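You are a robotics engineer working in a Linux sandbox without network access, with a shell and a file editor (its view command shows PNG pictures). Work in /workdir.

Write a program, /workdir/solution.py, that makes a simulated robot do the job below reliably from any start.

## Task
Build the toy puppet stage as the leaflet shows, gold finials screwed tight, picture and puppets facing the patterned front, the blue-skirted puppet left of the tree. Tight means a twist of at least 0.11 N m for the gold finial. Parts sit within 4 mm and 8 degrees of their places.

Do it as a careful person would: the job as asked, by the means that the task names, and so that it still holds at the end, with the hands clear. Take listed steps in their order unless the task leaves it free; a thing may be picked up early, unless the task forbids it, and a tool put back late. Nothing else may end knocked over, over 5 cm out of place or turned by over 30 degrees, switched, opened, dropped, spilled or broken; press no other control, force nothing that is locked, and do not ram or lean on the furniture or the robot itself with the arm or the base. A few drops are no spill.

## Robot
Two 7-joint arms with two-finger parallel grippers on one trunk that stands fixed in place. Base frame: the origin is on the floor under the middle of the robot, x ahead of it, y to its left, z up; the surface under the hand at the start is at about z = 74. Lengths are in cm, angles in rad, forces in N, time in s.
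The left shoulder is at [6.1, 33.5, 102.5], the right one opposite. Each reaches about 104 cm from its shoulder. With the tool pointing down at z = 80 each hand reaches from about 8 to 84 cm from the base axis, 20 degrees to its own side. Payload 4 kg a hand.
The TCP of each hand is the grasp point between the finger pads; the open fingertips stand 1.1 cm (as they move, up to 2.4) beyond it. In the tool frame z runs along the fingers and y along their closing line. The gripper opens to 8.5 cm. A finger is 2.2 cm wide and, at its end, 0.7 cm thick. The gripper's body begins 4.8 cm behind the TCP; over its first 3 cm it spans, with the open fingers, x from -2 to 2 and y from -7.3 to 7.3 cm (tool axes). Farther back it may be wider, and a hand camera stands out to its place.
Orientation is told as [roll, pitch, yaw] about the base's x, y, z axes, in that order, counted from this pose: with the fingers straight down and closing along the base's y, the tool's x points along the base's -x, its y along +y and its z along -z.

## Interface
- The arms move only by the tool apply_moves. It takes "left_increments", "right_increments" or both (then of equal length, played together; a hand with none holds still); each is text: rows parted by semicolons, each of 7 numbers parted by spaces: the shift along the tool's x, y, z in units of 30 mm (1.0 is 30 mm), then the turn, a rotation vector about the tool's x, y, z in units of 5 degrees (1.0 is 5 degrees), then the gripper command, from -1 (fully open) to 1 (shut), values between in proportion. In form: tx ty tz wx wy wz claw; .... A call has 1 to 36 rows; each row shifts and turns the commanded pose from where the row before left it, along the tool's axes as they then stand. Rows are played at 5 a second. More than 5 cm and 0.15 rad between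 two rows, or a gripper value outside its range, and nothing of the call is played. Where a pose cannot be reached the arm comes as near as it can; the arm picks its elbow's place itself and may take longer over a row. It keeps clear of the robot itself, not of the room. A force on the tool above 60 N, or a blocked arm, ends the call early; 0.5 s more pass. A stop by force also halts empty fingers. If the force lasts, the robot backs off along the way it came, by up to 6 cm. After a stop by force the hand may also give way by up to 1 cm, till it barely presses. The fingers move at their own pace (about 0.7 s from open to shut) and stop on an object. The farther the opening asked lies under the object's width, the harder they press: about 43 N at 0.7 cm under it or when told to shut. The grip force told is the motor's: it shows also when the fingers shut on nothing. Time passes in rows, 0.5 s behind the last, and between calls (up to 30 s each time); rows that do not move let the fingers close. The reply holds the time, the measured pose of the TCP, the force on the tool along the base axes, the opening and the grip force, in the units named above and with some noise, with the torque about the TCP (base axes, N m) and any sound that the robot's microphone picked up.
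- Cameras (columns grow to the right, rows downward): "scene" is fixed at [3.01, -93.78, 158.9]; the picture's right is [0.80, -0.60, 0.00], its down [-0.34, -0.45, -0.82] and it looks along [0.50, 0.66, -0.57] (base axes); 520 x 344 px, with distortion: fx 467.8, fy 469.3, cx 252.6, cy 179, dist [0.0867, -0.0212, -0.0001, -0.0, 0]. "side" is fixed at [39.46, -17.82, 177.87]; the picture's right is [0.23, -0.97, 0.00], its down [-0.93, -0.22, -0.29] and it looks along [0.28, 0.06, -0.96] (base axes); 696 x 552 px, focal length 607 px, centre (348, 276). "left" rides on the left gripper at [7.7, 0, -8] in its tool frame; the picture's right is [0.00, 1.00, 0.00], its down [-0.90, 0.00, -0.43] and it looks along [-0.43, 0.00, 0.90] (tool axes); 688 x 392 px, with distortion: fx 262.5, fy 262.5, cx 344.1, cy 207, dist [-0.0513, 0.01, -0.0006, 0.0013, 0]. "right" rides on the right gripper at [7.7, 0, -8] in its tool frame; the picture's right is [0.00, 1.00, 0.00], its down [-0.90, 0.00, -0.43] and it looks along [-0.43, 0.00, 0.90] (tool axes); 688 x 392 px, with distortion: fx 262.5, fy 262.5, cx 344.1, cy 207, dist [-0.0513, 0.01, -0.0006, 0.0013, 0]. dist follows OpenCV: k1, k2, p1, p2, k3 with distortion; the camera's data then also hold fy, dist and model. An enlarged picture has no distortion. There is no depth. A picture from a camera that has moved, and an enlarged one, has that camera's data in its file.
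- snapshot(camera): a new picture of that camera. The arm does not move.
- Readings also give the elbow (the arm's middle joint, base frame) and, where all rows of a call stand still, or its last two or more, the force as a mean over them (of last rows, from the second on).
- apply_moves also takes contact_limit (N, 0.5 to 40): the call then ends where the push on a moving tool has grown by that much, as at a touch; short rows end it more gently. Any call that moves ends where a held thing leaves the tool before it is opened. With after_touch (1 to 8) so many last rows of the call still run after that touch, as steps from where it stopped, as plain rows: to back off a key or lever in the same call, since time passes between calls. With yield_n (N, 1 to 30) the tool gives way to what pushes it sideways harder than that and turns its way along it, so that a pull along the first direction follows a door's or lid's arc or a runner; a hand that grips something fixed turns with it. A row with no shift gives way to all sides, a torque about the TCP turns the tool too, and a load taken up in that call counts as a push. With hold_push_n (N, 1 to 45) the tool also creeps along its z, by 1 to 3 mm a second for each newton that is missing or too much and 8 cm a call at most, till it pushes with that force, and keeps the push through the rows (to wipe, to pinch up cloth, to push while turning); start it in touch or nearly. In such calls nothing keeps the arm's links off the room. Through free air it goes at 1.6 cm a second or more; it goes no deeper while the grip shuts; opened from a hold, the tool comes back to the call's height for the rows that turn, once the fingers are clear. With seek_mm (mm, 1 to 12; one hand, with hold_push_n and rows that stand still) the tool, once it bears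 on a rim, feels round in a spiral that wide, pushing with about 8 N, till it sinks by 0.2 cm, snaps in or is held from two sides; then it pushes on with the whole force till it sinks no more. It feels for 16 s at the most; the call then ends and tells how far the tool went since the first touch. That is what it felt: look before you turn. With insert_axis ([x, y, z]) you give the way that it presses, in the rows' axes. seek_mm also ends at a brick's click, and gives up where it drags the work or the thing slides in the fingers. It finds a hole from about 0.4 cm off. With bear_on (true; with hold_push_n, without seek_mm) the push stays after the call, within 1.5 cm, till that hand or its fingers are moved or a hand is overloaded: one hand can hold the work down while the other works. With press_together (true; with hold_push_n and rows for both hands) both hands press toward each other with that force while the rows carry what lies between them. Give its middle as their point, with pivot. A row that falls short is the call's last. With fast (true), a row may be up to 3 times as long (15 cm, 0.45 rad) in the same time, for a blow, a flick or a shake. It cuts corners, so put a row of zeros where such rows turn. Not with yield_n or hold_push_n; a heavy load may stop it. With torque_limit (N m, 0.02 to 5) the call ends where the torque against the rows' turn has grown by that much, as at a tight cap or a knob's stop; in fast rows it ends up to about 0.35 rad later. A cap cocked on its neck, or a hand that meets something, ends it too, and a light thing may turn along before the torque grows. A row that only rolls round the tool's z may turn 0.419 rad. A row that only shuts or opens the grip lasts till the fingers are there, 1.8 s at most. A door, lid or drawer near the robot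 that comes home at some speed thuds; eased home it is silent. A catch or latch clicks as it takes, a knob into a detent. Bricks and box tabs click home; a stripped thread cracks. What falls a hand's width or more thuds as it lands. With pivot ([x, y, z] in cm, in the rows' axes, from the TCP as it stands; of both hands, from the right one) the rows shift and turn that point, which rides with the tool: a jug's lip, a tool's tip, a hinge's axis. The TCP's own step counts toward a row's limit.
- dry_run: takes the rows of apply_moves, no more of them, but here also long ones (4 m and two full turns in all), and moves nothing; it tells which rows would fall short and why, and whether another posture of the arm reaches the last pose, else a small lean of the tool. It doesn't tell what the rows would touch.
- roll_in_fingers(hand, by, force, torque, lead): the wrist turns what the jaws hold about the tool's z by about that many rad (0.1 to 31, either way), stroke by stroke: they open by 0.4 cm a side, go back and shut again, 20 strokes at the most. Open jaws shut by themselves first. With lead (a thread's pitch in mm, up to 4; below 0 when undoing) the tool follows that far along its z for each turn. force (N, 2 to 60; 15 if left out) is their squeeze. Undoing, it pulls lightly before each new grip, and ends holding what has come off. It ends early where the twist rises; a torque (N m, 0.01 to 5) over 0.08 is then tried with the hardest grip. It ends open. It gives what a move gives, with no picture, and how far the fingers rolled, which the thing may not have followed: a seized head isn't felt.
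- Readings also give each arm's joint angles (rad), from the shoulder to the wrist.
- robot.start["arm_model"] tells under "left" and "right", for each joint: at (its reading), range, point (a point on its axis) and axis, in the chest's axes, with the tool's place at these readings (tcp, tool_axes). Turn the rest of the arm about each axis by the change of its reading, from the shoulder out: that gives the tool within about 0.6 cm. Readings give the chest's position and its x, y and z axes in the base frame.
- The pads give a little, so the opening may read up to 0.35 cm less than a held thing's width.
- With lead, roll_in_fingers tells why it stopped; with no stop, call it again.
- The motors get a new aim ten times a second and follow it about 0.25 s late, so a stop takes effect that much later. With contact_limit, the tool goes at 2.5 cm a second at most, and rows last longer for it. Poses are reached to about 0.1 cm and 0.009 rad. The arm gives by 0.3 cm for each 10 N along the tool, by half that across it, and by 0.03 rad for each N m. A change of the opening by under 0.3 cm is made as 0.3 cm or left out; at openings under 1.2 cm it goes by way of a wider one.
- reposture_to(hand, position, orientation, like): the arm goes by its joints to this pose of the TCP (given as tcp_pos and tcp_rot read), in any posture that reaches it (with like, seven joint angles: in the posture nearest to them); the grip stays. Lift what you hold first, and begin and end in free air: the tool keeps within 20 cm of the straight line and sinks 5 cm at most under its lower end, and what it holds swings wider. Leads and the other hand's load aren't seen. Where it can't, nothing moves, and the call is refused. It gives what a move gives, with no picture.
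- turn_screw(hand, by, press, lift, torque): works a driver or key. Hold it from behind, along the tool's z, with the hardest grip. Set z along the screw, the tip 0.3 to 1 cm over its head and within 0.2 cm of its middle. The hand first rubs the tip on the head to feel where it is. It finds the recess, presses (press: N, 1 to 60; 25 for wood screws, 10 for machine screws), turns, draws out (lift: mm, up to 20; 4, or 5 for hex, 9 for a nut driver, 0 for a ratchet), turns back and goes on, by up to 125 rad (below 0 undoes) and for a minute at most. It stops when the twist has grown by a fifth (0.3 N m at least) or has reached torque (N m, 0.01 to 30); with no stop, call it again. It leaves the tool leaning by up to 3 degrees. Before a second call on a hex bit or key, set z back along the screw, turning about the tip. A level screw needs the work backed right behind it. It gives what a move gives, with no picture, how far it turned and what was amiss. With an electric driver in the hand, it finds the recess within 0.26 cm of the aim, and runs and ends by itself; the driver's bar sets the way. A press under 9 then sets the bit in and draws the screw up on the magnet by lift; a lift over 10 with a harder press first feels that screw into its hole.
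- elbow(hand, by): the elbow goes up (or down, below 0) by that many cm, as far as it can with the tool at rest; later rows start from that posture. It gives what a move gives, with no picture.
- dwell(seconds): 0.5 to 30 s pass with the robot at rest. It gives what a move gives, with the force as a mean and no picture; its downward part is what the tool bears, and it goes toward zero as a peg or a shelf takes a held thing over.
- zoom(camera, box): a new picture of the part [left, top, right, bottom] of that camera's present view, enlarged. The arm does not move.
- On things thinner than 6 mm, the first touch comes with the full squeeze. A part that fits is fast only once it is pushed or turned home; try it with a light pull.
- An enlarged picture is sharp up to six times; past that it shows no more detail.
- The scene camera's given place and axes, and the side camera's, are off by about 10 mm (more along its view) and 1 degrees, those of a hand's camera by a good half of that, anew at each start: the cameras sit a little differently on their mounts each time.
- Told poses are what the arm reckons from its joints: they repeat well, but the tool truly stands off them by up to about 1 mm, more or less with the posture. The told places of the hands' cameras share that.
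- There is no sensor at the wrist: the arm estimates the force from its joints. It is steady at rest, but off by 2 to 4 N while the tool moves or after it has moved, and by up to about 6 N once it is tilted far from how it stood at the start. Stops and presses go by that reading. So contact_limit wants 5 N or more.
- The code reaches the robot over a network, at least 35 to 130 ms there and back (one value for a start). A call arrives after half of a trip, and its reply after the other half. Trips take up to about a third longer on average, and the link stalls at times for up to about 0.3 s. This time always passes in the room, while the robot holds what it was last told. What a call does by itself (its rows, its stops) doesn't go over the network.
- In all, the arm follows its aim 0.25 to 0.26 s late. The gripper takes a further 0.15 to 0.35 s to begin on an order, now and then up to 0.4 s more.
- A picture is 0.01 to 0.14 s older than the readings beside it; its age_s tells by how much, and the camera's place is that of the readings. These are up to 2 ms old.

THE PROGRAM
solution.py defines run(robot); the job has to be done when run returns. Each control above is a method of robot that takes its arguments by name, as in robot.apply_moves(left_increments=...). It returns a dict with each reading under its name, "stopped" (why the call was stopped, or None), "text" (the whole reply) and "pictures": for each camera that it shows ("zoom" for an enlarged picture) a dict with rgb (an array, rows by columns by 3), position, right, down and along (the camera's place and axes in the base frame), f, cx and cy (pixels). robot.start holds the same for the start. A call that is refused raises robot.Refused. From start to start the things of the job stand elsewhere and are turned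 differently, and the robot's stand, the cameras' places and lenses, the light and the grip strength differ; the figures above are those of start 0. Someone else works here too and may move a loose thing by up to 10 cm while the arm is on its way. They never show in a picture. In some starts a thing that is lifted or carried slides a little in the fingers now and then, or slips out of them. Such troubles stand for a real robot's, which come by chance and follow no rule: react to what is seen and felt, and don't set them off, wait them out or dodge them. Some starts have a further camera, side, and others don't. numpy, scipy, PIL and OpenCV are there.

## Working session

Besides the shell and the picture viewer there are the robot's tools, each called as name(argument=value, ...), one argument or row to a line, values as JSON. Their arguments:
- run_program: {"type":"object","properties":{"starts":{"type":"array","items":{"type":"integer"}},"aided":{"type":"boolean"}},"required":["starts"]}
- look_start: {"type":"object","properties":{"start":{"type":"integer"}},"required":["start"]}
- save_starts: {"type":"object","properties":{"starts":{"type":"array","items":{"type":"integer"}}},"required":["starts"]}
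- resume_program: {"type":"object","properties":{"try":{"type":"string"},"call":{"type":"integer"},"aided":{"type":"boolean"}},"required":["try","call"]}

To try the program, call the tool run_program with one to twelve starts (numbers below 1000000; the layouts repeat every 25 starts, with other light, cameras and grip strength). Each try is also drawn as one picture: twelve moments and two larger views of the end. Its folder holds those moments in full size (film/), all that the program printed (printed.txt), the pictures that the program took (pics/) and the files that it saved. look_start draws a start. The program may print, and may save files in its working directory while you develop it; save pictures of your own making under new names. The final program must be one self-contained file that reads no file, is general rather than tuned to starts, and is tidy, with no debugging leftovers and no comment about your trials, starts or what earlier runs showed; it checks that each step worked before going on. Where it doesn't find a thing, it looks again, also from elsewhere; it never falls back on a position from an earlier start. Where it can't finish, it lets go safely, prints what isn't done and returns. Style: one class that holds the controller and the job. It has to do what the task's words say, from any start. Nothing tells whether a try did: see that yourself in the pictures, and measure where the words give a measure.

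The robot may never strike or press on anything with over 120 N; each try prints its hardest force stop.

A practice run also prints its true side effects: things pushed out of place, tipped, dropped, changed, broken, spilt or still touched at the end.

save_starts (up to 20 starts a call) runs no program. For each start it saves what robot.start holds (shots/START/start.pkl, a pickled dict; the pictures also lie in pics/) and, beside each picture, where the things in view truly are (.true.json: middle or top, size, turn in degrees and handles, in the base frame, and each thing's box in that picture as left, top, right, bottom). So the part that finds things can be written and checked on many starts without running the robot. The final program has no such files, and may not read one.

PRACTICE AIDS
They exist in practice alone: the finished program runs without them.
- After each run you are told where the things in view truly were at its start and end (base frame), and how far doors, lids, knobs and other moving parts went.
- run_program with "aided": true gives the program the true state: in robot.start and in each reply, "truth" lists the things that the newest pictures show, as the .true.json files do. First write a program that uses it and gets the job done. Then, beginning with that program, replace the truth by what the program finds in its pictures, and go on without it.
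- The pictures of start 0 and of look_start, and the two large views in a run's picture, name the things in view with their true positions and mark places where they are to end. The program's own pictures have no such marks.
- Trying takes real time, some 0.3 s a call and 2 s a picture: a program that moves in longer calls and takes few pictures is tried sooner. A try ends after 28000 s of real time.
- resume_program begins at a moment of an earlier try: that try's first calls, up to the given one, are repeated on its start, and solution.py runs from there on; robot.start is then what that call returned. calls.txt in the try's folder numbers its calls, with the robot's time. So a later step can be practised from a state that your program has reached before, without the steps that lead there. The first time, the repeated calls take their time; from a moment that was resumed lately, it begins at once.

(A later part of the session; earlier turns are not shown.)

```bash
cd /workdir; ls runs | tail -15; cat runs/055_start812/printed.txt; ls runs/055_start812/pics | wc -l; cat work/m0.txt | tail -30; cmp solution.py work/final_055.py && echo same
```

```text
053_start810
053_start811
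054_start807
055_start812
055_start813
055_start814
055_start815
055_start816
055_start817
055_start818
055_start819
055_start820
055_start821
055_start822
055_start823
the backdrop would not go home
the backdrop has slid too far in the fingers to be put in
the backdrop would not go home
the backdrop would not go home
the backdrop has slid too far in the fingers to be put in
the backdrop would not go home
the backdrop has slid too far in the fingers to be put in
the right hand has no clear way
the right hand has no clear way
the right hand has no clear way
the right hand has no clear way
the right hand has no clear way
the right hand has no clear way
the right hand has no clear way
Not done: backdrop, gable, right finial, left finial, right trestle, left trestle, trunk, tree, blue puppet, red puppet
820
1012 12 28 1530
1013 12 0 1142
1014 12 0 1097
1015 12 38 1714
1016 12 13 1347
1017 12 15 1419
1018 12 61 2062
1019 12 38 1716
1020 12 28 1538
1021 12 76 2279
1022 12 13 1330
1023 12 0 1118
1024 12 28 1538
   TROUBLE the right hand has no clear way travel<travel<watch<watch<sightings<measure
   NOTE right trestle True False 0.7
1025 12 13 1415
1026 12 13 1333
1027 12 27 1531
1028 12 27 1567
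1029 12 14 1354
1030 12 11 1345
1031 12 13 1351
1032 12 16 1399
1033 12 16 1401
1034 12 9 1291
1035 12 44 1811
1036 12 32 1609
1037 12 8 1294
1038 12 26 1535
1039 12 17 1417
same
```

View /workdir/runs/055_start812/film.png

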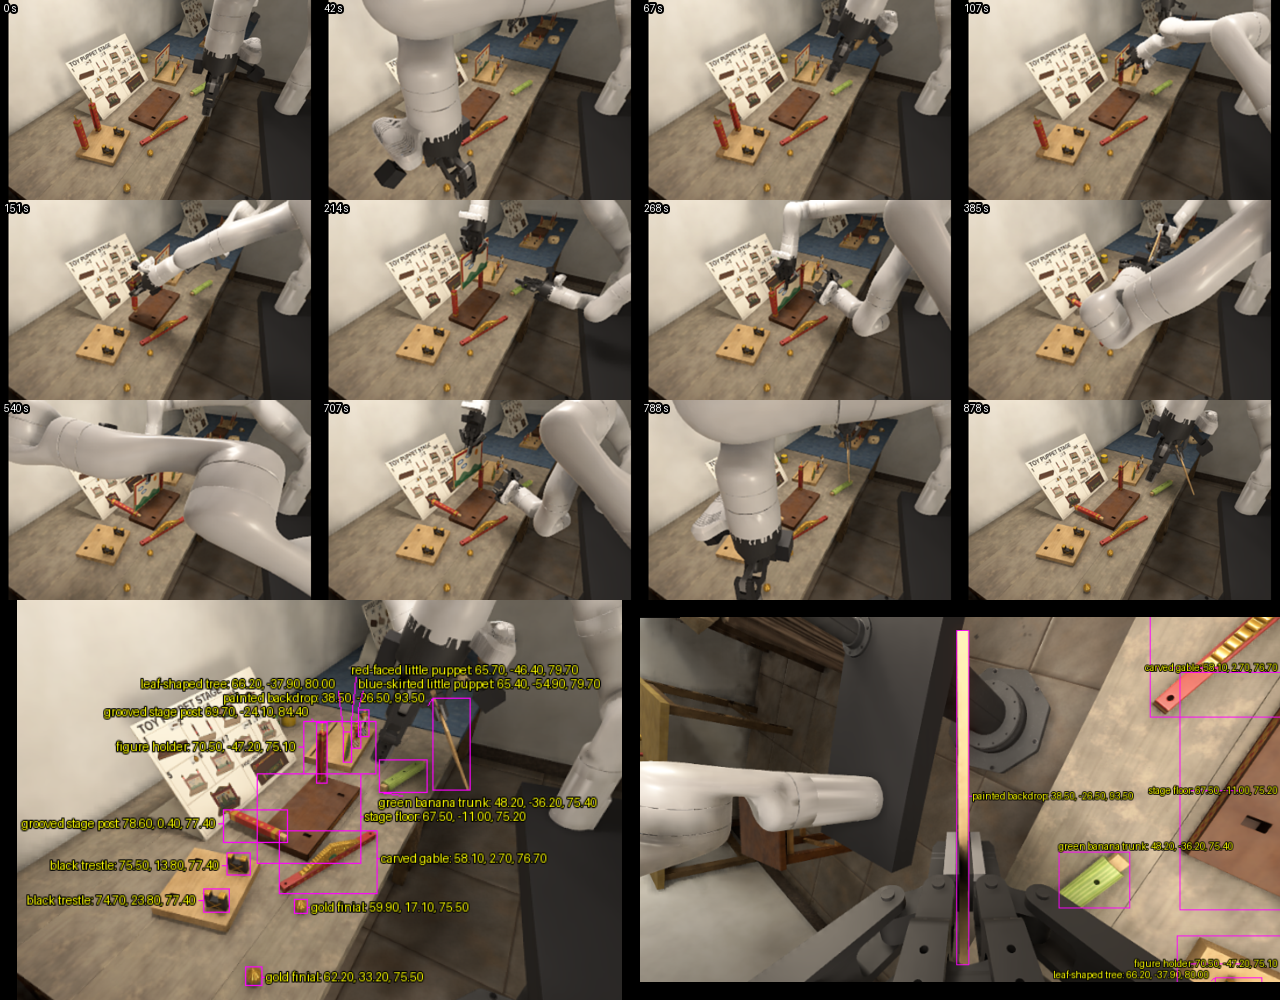

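```bash
cd /workdir; awk '{print substr($0,1,230)}' runs/055_start812/calls.txt | sed -n 75,200p
```

```text
75 114.4 s apply_moves
76 115.4 s apply_moves
77 117.5 s apply_moves
78 117.6 s zoom
79 117.6 s zoom
80 117.7 s zoom
81 117.8 s zoom
82 119.6 s apply_moves
83 121.4 s apply_moves
84 121.4 s zoom
85 121.5 s zoom
86 123.1 s apply_moves
87 126.4 s apply_moves
88 126.4 s zoom
89 126.5 s zoom
90 132.4 s apply_moves
91 132.4 s zoom
92 132.5 s zoom
93 134.3 s apply_moves
94 134.3 s zoom
95 134.4 s zoom
96 135.4 s apply_moves
97 138.0 s apply_moves
98 139.8 s apply_moves
99 141.8 s apply_moves
100 147.3 s apply_moves
101 147.3 s zoom
102 150.6 s apply_moves
103 150.7 s zoom
104 150.7 s zoom
105 154.6 s apply_moves
106 154.6 s zoom
107 154.7 s zoom
108 156.3 s apply_moves
109 158.4 s apply_moves
110 159.4 s apply_moves
111 159.4 s zoom
112 159.5 s zoom
113 159.6 s zoom
114 162.6 s apply_moves
115 162.6 s zoom
116 162.7 s zoom
117 164.3 s apply_moves
118 165.3 s apply_moves
119 166.2 s apply_moves
120 167.2 s apply_moves
121 168.1 s apply_moves
122 170.4 s apply_moves
123 170.4 s zoom
124 170.5 s zoom
125 170.5 s zoom
126 172.1 s apply_moves
127 173.8 s apply_moves
128 173.9 s zoom
129 174.0 s zoom
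130 174.0 s zoom
131 175.6 s apply_moves
132 178.9 s apply_moves
133 178.9 s zoom
134 179.0 s zoom
135 179.1 s zoom
136 186.1 s apply_moves
137 186.1 s zoom
138 186.2 s zoom
139 188.1 s apply_moves
140 188.1 s zoom
141 188.2 s zoom
142 189.2 s apply_moves
143 193.0 s apply_moves
144 193.9 s apply_moves
145 194.9 s apply_moves
146 196.1 s apply_moves
147 198.0 s apply_moves
148 201.7 s apply_moves
149 208.9 s apply_moves
150 208.9 s zoom
151 209.0 s zoom
152 213.8 s apply_moves
153 213.9 s zoom
154 214.0 s zoom
155 215.4 s elbow
156 217.2 s apply_moves
157 219.8 s apply_moves
158 220.7 s apply_moves
159 220.8 s zoom
160 220.8 s zoom
161 220.9 s zoom
162 221.0 s zoom
163 221.1 s zoom
164 224.3 s apply_moves
165 224.3 s zoom
166 224.4 s zoom
167 226.4 s apply_moves
168 227.4 s apply_moves
169 228.3 s apply_moves
170 229.3 s apply_moves
171 231.4 s apply_moves
172 231.5 s zoom
173 231.6 s zoom
174 231.6 s zoom
175 231.7 s zoom
176 233.2 s apply_moves
177 233.3 s zoom
178 233.3 s zoom
179 233.4 s zoom
180 233.5 s zoom
181 235.0 s apply_moves
182 236.0 s apply_moves
183 236.9 s apply_moves
184 239.1 s apply_moves
185 239.1 s zoom
186 239.2 s zoom
187 239.3 s zoom
188 239.3 s zoom
189 240.8 s apply_moves
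190 242.5 s apply_moves
191 242.6 s zoom
192 242.6 s zoom
193 242.7 s zoom
194 242.8 s zoom
195 244.5 s apply_moves
196 245.5 s apply_moves
197 246.4 s apply_moves
198 247.4 s apply_moves
199 249.5 s apply_moves
200 249.6 s zoom
```

```bash
cd /workdir/work; wc -l src/*; cat src/f_job.py | sed -n 1,520p
```

```text
   215 src/a_geometry.py
   124 src/b_kit.py
   385 src/c_seeing.py
   186 src/d_arm.py
   235 src/e_plan.py
  1220 src/f_job.py
  2365 total
# -------------------------------------------------------------------------------- the job

class StageBuilder:
    """Drives both arms and builds the stage. A step that goes wrong raises RuntimeError."""

    def __init__(self, robot):
        self.robot, self.state = robot, robot.start
        chest = pose(self.state["chest position"], np.transpose(self.state["chest axes"]))
        self.arms = {hand: arm_of(self.state["arm_model"][hand], chest) for hand in HANDS}
        self.jaws = dict.fromkeys(HANDS, WIDEST)
        self.held = dict.fromkeys(HANDS)
        self.mounts = {hand: np.eye(4) for hand in HANDS}
        self.bias = {hand: np.zeros(3) for hand in HANDS}
        self.lenses, self.grey, self.dice = {}, {}, np.random.default_rng(0)
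        for hand in HANDS:
            picture = self.state["pictures"][hand]
            mount = inv(self.tool(hand)) @ camera_of(picture)
            self.bias[hand] = picture["position"] - place(self.tool(hand), CAMERA_AT)
            self.lenses[hand] = Record(
                mount=pose(CAMERA_AT, mount[:3, :3]), f=picture["f"], cx=picture["cx"],
                cy=picture["cy"], size=np.array(picture["rgb"].shape[1::-1], float))
        self.table = TABLE_Z
        self.room = [self.keep_out(block((30, 150), 150, (0, TABLE_Z + 21)), np.eye(4))]
        self.parts = {name: Record(name=name, kind=kind, seat=seat, supports=supports)
                      for name, kind, seat, supports in STEPS}
        for name in ("leaflet", *PACKINGS):
            self.parts[name] = Record(name=name, kind=name, seat=np.eye(4), supports=())
        for part in self.parts.values():
            vars(part).update(form=SHAPES[part.kind], use=HANDLING.get(part.kind), pose=None,
                              base=None, done=False, fallen=False, fit=0.0, seen=0.0, haunts=[],
                              last=np.zeros(3), tried=np.empty((0, 4, 4)),
                              packings=[dict(packing) for packing in PACKINGS.get(part.name, ())])

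    @staticmethod
    def keep_out(corners, frame):
        return Record(form=shape([piece("black", corners)], 1), pose=frame)

    # ------------------------------------------------------------------------ what is where

    def tool(self, hand):
        rotation = Rotation.from_euler("xyz", self.state[hand + "_tcp_rot"]).as_matrix()
        return pose(self.state[hand + "_tcp_pos"] + self.bias[hand], rotation @ TOOL_DOWN)

    def joints(self, hand):
        return np.array(self.state[hand + "_joint angles"])

    def camera(self, hand):
        return self.tool(hand) @ self.lenses[hand].mount @ self.mounts[hand]

    def known(self, without=None):
        return [part for part in self.parts.values()
                if part.pose is not None and part is not without]

    def holding(self, part):
        return next((hand for hand in HANDS if self.held[hand] is part), None)

    def group(self, base):
        """A board and the parts that stand in it."""
        return [part for part in self.known() if base.name in (part.name, part.base)]

    def load_balls(self, hand):
        """The hand and what it holds, as balls in the tool frame."""
        opening, part = self.state[hand + "_opening"], self.held[hand]
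        balls = [hand_balls(width) for width in {opening, max(opening, self.jaws[hand])}]
        if part:
            balls.append(np.insert(place(part.in_hand, part.form.skin), 3, 0.1, axis=1))
        return np.vstack(balls)

    def bulk(self, hand):
        """A whole arm with its load, as a few large balls in the base frame."""
        balls = self.load_balls(hand)
        _, spread = np.unique((balls[:, :3] / 4).round(), axis=0, return_index=True)
        balls = np.vstack([balls[balls[:, 3] >= 2], balls[spread] * (1, 1, 1, 0) + (0, 0, 0, 2.5)])
        return np.vstack([carried(balls, self.tool(hand))[0],
                          link_balls(self.arms[hand], self.joints(hand))])

    def robot_balls(self, hand):
        balls = carried(hand_balls(self.state[hand + "_opening"]), self.tool(hand))[0]
        return np.vstack([balls, link_balls(self.arms[hand], self.joints(hand))])

    # ------------------------------------------------------------------------------- moving

    def call(self, control, **arguments):
        self.state = reply = {**self.state, **getattr(self.robot, control)(**arguments)}
        for hand, part in self.held.items():
            if part:
                part.pose = self.tool(hand) @ part.in_hand
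            if part and reply[hand + "_opening"] < 0.5 * part.grip.width:
                self.held[hand] = None
                self.forget(part)
                raise RuntimeError(f"the {part.name} slipped out of the fingers")
        return reply

    def play(self, hand, poses, **limits):
        """Takes a hand through poses, one a row. Tells whether nothing stopped it."""
        claw = np.clip(1 - 2 * self.jaws[hand] / WIDEST, -1, 1)
        if poses:
            poses = line(self.tool(hand), poses[0], 4.9, 0.145) + poses[1:]
        steps = [inv(here) @ there for here, there in zip([self.tool(hand), *poses], poses)]
        rows = [" ".join(f"{value:.5f}" for value in (*step[:3, 3] / 3,
                                                      *np.degrees(turn_of(step)) / 5, claw))
                for step in steps + [np.eye(4)]]
        for first in range(0, len(rows), 36):
            increments = {hand + "_increments": ";".join(rows[first:first + 36])}
            if self.call("apply_moves", **increments, **limits)["stopped"]:
                return False
        return True

    def set_jaws(self, hand, opening):
        self.jaws[hand] = opening
        self.play(hand, [])

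    def slide(self, hand, goal, step=0.6):
        self.play(hand, line(self.tool(hand), goal, step, step / 12))

    def feel(self, hand, goal, step=0.4):
        """Goes straight and gently toward a pose. Tells whether it got there without a touch."""
        for _ in range(8):
            before = self.tool(hand)
            if self.play(hand, line(before, goal, step, step / 12), contact_limit=TOUCH):
                return True
            if apart(before, self.tool(hand))[0] < 0.25 + step:
                break
        return False

    def settle(self, hand, goal, point, tolerance=0.025):
        """Nudges the tool until a point that rides with it stands where `goal` puts it."""
        local = place(inv(goal), point)
        for attempt in range(7):
            tool = self.tool(hand)
            error = point - place(tool, local)
            askew = apart(tool, goal)[1] > 0.009 + tolerance / 10 and attempt < 2
            if not askew and norm(error * (1, 1, 0.3)) < tolerance + 0.008 * attempt:
                return
            self.slide(hand, goal if askew else shifted(tool, error), 0.3)

    def ways(self, hand, goal):
        """Paths to a pose, quickest first: more or less raised and drawn back, and turning
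        either the short way or as the joints would."""
        arm, start, joints = self.arms[hand], self.tool(hand), self.joints(hand)

        def laid(turning, vias):
            across = [pose(at, frame[:3, :3])
                      for at, frame in zip(np.linspace(*vias, len(turning)), turning)]
            path = line(start, across[0]) + across + line(across[-1], goal)
            return np.array([start, *(within_reach(arm, tool) for tool in path[:-1]), goal])

        ends = postures(arm, goal)
        ends = ends[np.argsort(norm(ends - joints, axis=1) + 2 * strain(arm, ends))]
        corners, turnings = np.array([start[:3, 3], goal[:3, 3]]), [[start, *line(start, goal)]]
        for end in [*ends[:1], *ends[np.abs(ends - ends[:1])[:, 4:].max(1) > 2.5][:1]]:
            end = follow(arm, end, [goal] * 2)
            if end is not None:
                count = int(max(norm(end[-1] - joints) / 0.07, apart(start, goal)[0] / 1.5)) + 2
                turnings.append([forward(arm, q)[0] for q in np.linspace(joints, end[-1], count)])
        options = []
        for turning in turnings:
            trail = follow(arm, joints, laid(turning, corners))
            if trail is None:
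                continue
            angle = apart(np.array(turning[1:]), np.array(turning[:-1]))[1].sum()
            for up, back in itertools.product((0, 4, 9, 15, 23, 32), (0, 7, 15, 26)):
                vias = np.c_[np.minimum(corners[:, 0], max(corners[:, 0].max() - back, 36)),
                             corners[:, 1], np.maximum(corners[:, 2], corners[:, 2].min() + up)]
                length = norm(vias - corners, axis=1).sum() + norm(vias[1] - vias[0])
                cost = (length + 18 * angle) / 22 + 2 * strain(arm, trail[-1])
                if all(abs(cost - option[0]) > 0.02 for option in options):
                    options.append((cost, turning, vias))
            if strain(arm, trail[-1]) < 1:
                break
        for cost, turning, vias in by_cost(options):
            yield cost, laid(turning, vias)

    def route(self, hand, goal, then=(), alone=False, margin=2.0):
        """A clear way to a pose from which the arm can go on through `then`, or None."""
        arm, load, other = self.arms[hand], self.load_balls(hand), self.bulk(OTHER[hand])
        obstacles, setbacks = self.known(self.held[hand]) + self.room, 0
        for cost, path in self.ways(hand, goal):
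            balls = carried(load, path)
            gaps = clearance(balls, obstacles)
            if not alone:
                gaps = np.minimum(gaps, ball_gap(balls[:, ::3], other) - 2)
            if gaps[-1] < 0 or setbacks > 4:
                return None
            lengths, angles = apart(path[:-1], path[1:])
            gone = np.r_[0, np.cumsum(lengths + 12 * angles)]
            needed = np.minimum(gaps[0] + gone / 8, gaps[-1] + (gone[-1] - gone) / 8)
            if (gaps < np.minimum(margin, needed - 0.3)).any():
                continue
            setbacks += 1
            trail = follow(arm, self.joints(hand), [*path, *then])
            if trail is None or strain(arm, trail).max() > strain(arm, trail[0]) + 6:
                continue
            links = np.array([link_balls(arm, joints) for joints in [*trail[::3], trail[-1]]])
            link_gaps = ball_gap(links, other)
            if clearance(links, obstacles).min() > margin and (
                    alone or link_gaps.min() > min(3, link_gaps[0] - 0.5)):
                hand_gaps = ball_gap(carried(load[::3], [*path, *then]), other)
                apartness = min(link_gaps.min(), hand_gaps.min())
                return Record(cost=cost + 0.4 * max(12 - apartness, 0), apartness=apartness,
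                              poses=paced(path, gaps, 2.5 if self.held[hand] else 4.5),
                              strain=strain(arm, trail[-1]))
        return None

    def best_route(self, hand, goals, alone=False, **conditions):
        """The cheapest route to one of several (cost, pose) goals."""
        arm, start, other = self.arms[hand], self.tool(hand), self.bulk(OTHER[hand])
        least = [cost + np.dot(apart(start, goal), (1, 18)) / 22 for cost, goal in goals]
        best, tried = None, 0
        for k in np.argsort(least):
            if best and (least[k] > best.cost or tried > 7) or tried > 30:
                break
            cost, goal = goals[k]
            end = easiest(arm, goal)
            if end is None or best and least[k] + 2 * strain(arm, end) > best.cost:
                continue
            if alone or ball_gap(link_balls(arm, end), other) > 4:
                route, tried = self.route(hand, goal, alone=alone, **conditions), tried + 1
                if route and (not best or route.cost + cost < best.cost):
                    best, route.cost = route, route.cost + cost
        return best

    def ease(self, hand):
        """Raises an elbow that has drifted out to one side."""
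        arm, joints = self.arms[hand], self.joints(hand)
        options = postures(arm, self.tool(hand))
        options = np.vstack([joints, options[np.abs(options - joints).max(1) < 1.8]])
        best = options[strain(arm, options).argmin()]
        rise = forward(arm, best)[1][3, 2] - forward(arm, joints)[1][3, 2]
        if strain(arm, best) < strain(arm, joints) - 0.3 and rise > 1:
            self.call("elbow", hand=hand, by=float(rise))

    def travel(self, hand, goals, then=(), right_of_way=True, needed=True):
        """Takes a hand to one of several goals; with the right of way, the other makes room."""
        for margin, afresh in ((2.0, False), (1.2, False), (0.6, True), (0.6, False)):
            if afresh and not needed:
                return False
            if afresh:
                self.unwind(hand, goals)
            self.ease(hand)
            route = right_of_way and self.best_route(hand, goals, True, then=then, margin=margin)
            if route and route.apartness < 6:
                route = self.park(OTHER[hand])
            route = route or self.best_route(hand, goals, then=then, margin=margin)
            if route and (margin < 1 or route.strain < 4) and self.drive(hand, route):
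                return True
        raise RuntimeError(f"the {hand} hand has no clear way")

    def drive(self, hand, route):
        """Follows a route. Tells whether the arm came to its end."""
        if not self.play(hand, route.poses):
            raise RuntimeError(f"the {hand} hand was held up on its way")
        return np.dot(apart(self.tool(hand), route.poses[-1]), (1, 15)) < 1.5

    def park(self, hand):
        """Takes a hand up and out to its own side."""
        arm = self.arms[hand]
        wrist = arm.shoulder + (48, 12 * SIDE[hand], 34)
        goals = [(6 * tilt, pose(wrist, turn(yaw * Z) @ turn(tilt * X) @ turn(roll * Z) @ TOOL_DOWN)
                  @ pose(arm.hand * Z))
                 for tilt, yaw, roll in np.vstack([grid([0], [0], spaced(3, 0.5)),
                                                   grid([0.7, 1.4], spaced(3, 1), spaced(3, 1))])]
        for margin in (2.0, 1.2, 0.6):
            self.ease(hand)
            route = self.best_route(hand, goals, margin=margin)
            if route and self.drive(hand, route):
                return
        raise RuntimeError(f"the {hand} hand has no clear way back")

    def unwind(self, hand, goals):
        """Parks a hand and there turns the joints into a fresh posture that suits its goal. For
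        room, the shoulder swings aside and rears up, on the way or for good."""
        arm = self.arms[hand]
        ends = (easiest(arm, goal) for _, goal in by_cost(goals))
        joints = next((end for end in ends if end is not None), None)
        if joints is None:
            raise RuntimeError(f"the {hand} hand cannot reach that far")
        self.park(hand)
        joints[:4] = easiest(arm, pose(arm.shoulder + (48, 0, 1), TOOL_DOWN))[:4] * (0, 1, 0, 1)
        start, obstacles = self.joints(hand), self.known(self.held[hand]) + self.room
        load, other = self.load_balls(hand), self.bulk(OTHER[hand])
        shares = np.linspace(0, 1, int(np.abs((joints - start) * (*[4] * 6, 1)).max()) + 2)[1:]
        for leans in sorted(grid(spaced(0.5, 0.25), (0, 0.3, 0.6), spaced(0.3, 0.3), (0, 0.3)),
                            key=norm):
            trail = start + np.outer(shares, joints - start)
            trail[:, :2] -= np.c_[np.sin(np.pi * shares), shares] @ leans.reshape(2, 2)
            balls = np.hstack([carried(load, [forward(arm, posture)[0] for posture in trail]),
                               [link_balls(arm, posture) for posture in trail]])
            if min(*clearance(balls, obstacles), *ball_gap(balls, other)) > 3:
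                return self.reposture(hand, trail)

    def reposture(self, hand, trail):
        """Takes an arm through postures by its joints, leaving out any that it cannot reach."""
        for posture in trail:
            tool = forward(self.arms[hand], posture)[0]
            angles = Rotation.from_matrix(tool[:3, :3] @ TOOL_DOWN).as_euler("xyz")
            with contextlib.suppress(self.robot.Refused):
                self.call("reposture_to", hand=hand, position=tool[:3, 3].tolist(),
                          orientation=angles.tolist(), like=posture.tolist())

    # ------------------------------------------------------------------------------ looking

    def photo(self, hand, points=None):
        """An enlarged picture of some points, or of all that a hand's camera sees."""
        lens = self.lenses[hand]
        half = middle = lens.size / 2
        if points is not None:
            view = Record(pose=self.camera(hand), **vars(lens))
            spots = np.clip(np.transpose(project(view, points)[:2]), 0, lens.size)
            half = half * np.clip((np.ptp(spots, axis=0) / lens.size).max() * 1.15 + 0.04, 1 / 6, 1)
            middle = np.clip((spots.min(0) + spots.max(0)) / 2, half, lens.size - half)
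        box = np.r_[middle - half, middle + half].tolist()
        picture = self.call("zoom", camera=hand, box=box)["pictures"]["zoom"]
        view = Record(hand=hand, pose=camera_of(picture) @ self.mounts[hand], f=picture["f"],
                      cx=picture["cx"], cy=picture["cy"], maps=None)
        view.cover = robot_cover(view, np.vstack([self.robot_balls(side) for side in HANDS]),
                                 picture["rgb"].shape[:2])
        if hand not in self.grey:
            self.grey[hand] = table_grey(view, picture["rgb"])
        view.image = np.float32(picture["rgb"] / self.grey[hand])
        return view

    def visible(self, eye, marks, balls):
        """How much a camera would see of a tip or of its mouth, whichever is less."""
        clear = ball_depth(eye, unit(marks - eye), balls) > norm(marks - eye, axis=1)
        clear &= ~blocked(eye, marks, self.known(), 1.3)
        return min(clear[:-6].mean(), clear[-6:].mean())

    def aimed(self, hand, eye, target, roll):
        """The tool pose that has a target in the clear part of the camera's view."""
        ahead = unit(target - eye)
        right = unit(np.cross(Z, ahead))
        rotation = np.c_[right, np.cross(ahead, right), ahead] @ turn(roll * Z) @ turn(-0.17 * X)
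        return pose(eye, rotation) @ inv(self.lenses[hand].mount)

    def watch(self, hand, marks, earlier, needed):
        """Takes a hand to where it sees some marks, across the earlier lines of sight."""
        arm, target = self.arms[hand], marks.mean(0)
        self.jaws[hand] = WIDEST
        balls, goals = self.robot_balls(OTHER[hand]), []
        beside = wrist_of(arm, self.tool(OTHER[hand]))[1]
        for azimuth, rise, span in grid(np.arange(24) * np.pi / 12, (0.25, 0.5, 0.75), (30, 40, 52)):
            sight = turn(azimuth * Z) @ (np.cos(rise), 0, np.sin(rise))
            eye = target + span * sight
            if norm(eye - arm.shoulder) > arm.reach + 15 or any(sight @ old > 0.93 for old in earlier):
                continue
            tools = np.array([self.aimed(hand, eye, target, roll) for roll in spaced(2.8, 0.7)])
            wrists = wrist_of(arm, tools)
            spans, aside = norm(wrists, axis=1), (wrists[:, 1] - beside) * SIDE[hand]
            tools = tools[(spans > 34) & (spans < arm.reach - 2) & (aside > 10) & (wrists[:, 0] > 8)]
            seen = len(tools) and self.visible(eye, marks, balls)
            if seen > 0.3:
                cost = (10 * doubt([*earlier, sight]) * bool(earlier) + 25 * (1 - seen) + span / 6
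                        + 4 * abs(rise - 0.5))
                goals += [(cost, tool) for tool in tools]
        if goals:
            balls = carried(hand_balls(WIDEST)[::3], [tool for _, tool in goals])
            gaps = np.minimum(clearance(balls, self.known() + self.room),
                              ball_gap(balls, self.bulk(OTHER[hand])) - 4)
            goals = [goal for goal, gap in zip(goals, gaps) if gap > 3]
        return bool(goals) and self.travel(hand, goals, right_of_way=False, needed=needed)

    def overlook(self, shift=(0, 0, 0)):
        """Wide pictures from above the table's front edge, one with each free hand."""
        hands = [hand for hand in HANDS if not self.held[hand]]
        for hand in hands:
            self.jaws[hand] = WIDEST
            eye = np.add((38, 15 if hand == "left" else -35, self.table + 46), shift)
            self.travel(hand, [(8 * abs(roll), self.aimed(hand, eye, eye + (28, 0, -46), roll))
                               for roll in spaced(0.6, 0.15)], needed=not any(shift))
        return [self.photo(hand) for hand in hands]

    def corners(self, part):
        return place(part.pose, part.form.corners)

    def guesses(self, part, frames, views, reach):
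        """Fitted copies of a resting part, each searched for round a pose; the best first."""
        form, found = part.form, []
        shifts = grid(*[spaced(reach, form.grain)] * 2, [0])
        for frame in frames:
            turned = [about(place(frame, form.middle), share * form.yaw_step * Z) @ frame
                      for share in spaced(1, 0.5)]
            frame = match(form, views, turned, shifts, Z)[1]
            found.append(trial(part, frame, (pose(place(frame, form.middle)), SLIDING), views,
                               self.known(), (1.2, 0.6)))
        return sorted(found, key=lambda guess: -guess.score)

    def confirm(self, base, views):
        """Measures a thing, with all that stands in it, in closer pictures than some wide ones.
        Forgets it if it is not there."""
        group = self.group(base)
        corners = np.vstack([self.corners(item) for item in group])
        views = [self.photo(view.hand, corners) for view in views]
        fit([(group, pose(place(base.pose, base.form.middle)), SLIDING)], views, self.known(),
            (1.0, 0.45, 0.2))
        if borne_out(group) < 0.4:
            self.forget(base)
        elif len(base.packings) > 1:
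            self.arrange(base, views, 1, 0)

    def free_places(self, part, levels):
        """Where a thing may rest: on the bare table or, higher up, close to something else."""
        places = grid(np.arange(40, 96), np.arange(-70, 44), self.table + levels)
        gaps = clearance(np.insert(places + Z, 3, 0, axis=1)[:, None], self.known())
        borne = (places[:, 2] == self.table) | (gaps < 2.5 + part.form.radius / 8)
        return places[(gaps > 0.8) & borne]

    def vacant(self, guess):
        """Whether a part's body, as against its tenon or pin, has room in a pose."""
        form = guess.form
        body = np.vstack([form.middle + share * (form.skin - form.middle)
                          for share in np.arange(0, 0.9, 0.15)])
        body = place(guess.pose, body[body[:, 2] > min(0, form.middle[2] - 0.1)]) + 0.7 * Z
        return min(clearance(np.insert(body, 3, 0.1, axis=1), self.known()) + 0.5,
                   body[:, 2].min() - self.table - 0.4) > 0

    def search(self, part, views):
        """Looks for a thing that stands on the table."""
        places = self.free_places(part, LEVELS[:1])
        frames = likely_places(part.form, views, np.eye(3), places, 4 + 0.3 * part.form.radius)
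        for guess in self.guesses(part, frames, views, 1.5 + 0.12 * part.form.radius):
            if part.pose is None and guess.score > 1.1 and self.vacant(guess):
                part.pose = guess.pose
                if part.packings:
                    self.arrange(part, views, 4, 3)
                self.confirm(part, views)

    def rummage(self, part, views):
        """Looks for a part that may have fallen, in any turn, and first near where it was lost."""
        def odds(points):
            return -np.clip(norm((points - part.last)[..., :2], axis=-1), 8, 28) / 60

        places, tried = self.free_places(part, LEVELS), []
        views = [masked(view, self.known()) for view in views]
        frames = [frame for rest in FALLEN[part.kind].rests
                  for frame in likely_places(part.form, views, rest, places, 4, odds(places))]
        guesses = [(place(guess.pose, part.form.middle), guess)
                   for guess in self.guesses(part, frames + part.haunts, views, 1.5)]
        for middle, guess in sorted(guesses, key=lambda entry: -entry[1].score - 2 * odds(entry[0])):
            if (part.pose is None and guess.score > 0.5 and len(tried) < 3 and self.vacant(guess)
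                    and all(norm(middle - place_tried) > 4 for place_tried in tried)):
                tried.append(middle)
                self.examine(part, guess.pose)

    def close_views(self, part, frame):
        """Pictures of a place where a part may lie, from above and from two sides. Since it may
        be elsewhere, the hands stay as high over the whole table as that part could reach."""
        form, middle, sights = part.form, place(frame, part.form.middle), []
        round_it = middle + block(form.radius + 1, form.radius + 1, 2)
        hands = sorted((hand for hand in HANDS if not self.held[hand]),
                       key=lambda hand: norm(self.arms[hand].shoulder - middle))
        views = [self.photo(hand, round_it) for hand in hands]
        marks = middle + (place(frame, form.skin) - middle) * 0.7
        height = max(np.ptp(form.corners @ rest[2]) for rest in FALLEN[part.kind].rests)
        self.room.append(self.keep_out(block((42, 100), 70, (0, height)), pose(self.table * Z)))
        try:
            for hand in hands[:1] * 2 + hands[1:]:
                if doubt(sights) > CROSSED and self.watch(hand, marks, sights, False):
                    views.append(self.photo(hand, round_it))
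                    sights.append(unit(self.camera(hand)[:3, 3] - middle))
        finally:
            self.room.pop()
        return views

    def examine(self, part, frame):
        """Decides whether a fallen part lies near a pose, and which way up and round."""
        def fitted(start, spreads, reaches=(0.6, 0.3, 0.15)):
            guess = trial(part, start, (pose(place(start, form.middle)), spreads), views, others,
                          reaches)
            guess.vacant = self.vacant(guess)
            handicap = 0.02 * (spreads is LEANING) + 0.3 * (not guess.vacant)
            guess.merit = (guess.fit - 0.45 - handicap) * guess.seen
            return guess

        def best():
            return max(found, key=lambda guess: guess.merit)

        form, others, middle = part.form, self.known(), place(frame, part.form.middle)
        boards = [item for item in others if item.name in PACKINGS]
        views = [masked(view, boards) for view in self.close_views(part, frame)]
        places = middle * (1, 1, 0) + grid(spaced(2.5, 0.5), spaced(2.5, 0.5), self.table + LEVELS)
        found = []
        for start in likely_turns(form, views, FALLEN[part.kind].rests, places) + [frame]:
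            found += [fitted(start, LYING), fitted(home_in(form, views, start), LEANING)]
        for flip in [best().pose @ about(form.middle, np.pi * axis) for axis in (X, Y, Z)]:
            found.append(fitted(home_in(form, views, flip), LEANING))
        for step in self.dice.normal(size=(80, 6)) * (self.dice.random((80, 6)) < 0.5):
            jolt = pose(form.middle) @ nudge(step * np.repeat([0.12 * form.radius, 0.15], 3))
            found.append(fitted(best().pose @ jolt @ pose(-form.middle), LEANING,
                                (0.1 * form.radius + 0.3, 0.6, 0.3, 0.15)))
        if best().fit > 0.5 and best().score > 0.8 and best().vacant:
            part.pose, part.fallen = best().pose, True

    def forget(self, part):
        for item in self.group(part):
            item.last, item.pose, item.base = place(item.pose, item.form.middle), None, None

    def missing(self):
        """The things whose places are not known, but for those that stand in a board."""
        packed = [name for board in PACKINGS for name in self.parts[board].packings[0]]
        return [part for part in self.parts.values() if part.pose is None and part.name not in packed]

    def find(self, parts, method):
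        """Searches for things, large ones first, from further lookouts if need be."""
        for shift in LOOKOUTS:
            parts = [part for part in parts if part.pose is None]
            views = self.overlook(shift) if parts else []
            for part in sorted(parts, key=lambda part: -part.form.radius):
                method(part, views)

    @staticmethod
    def need(*parts):
        if any(part.pose is None for part in parts):
            raise RuntimeError("not found: " + ", ".join(p.name for p in parts if p.pose is None))

    def arrange(self, board, views, quarters, reach):
        """Decides which way round a board lies, just where, and what stands where in it."""
        shifts, options = grid(spaced(reach, 0.33), spaced(reach, 0.33), [0]), []

        def heat(part, frame, level=None):
```

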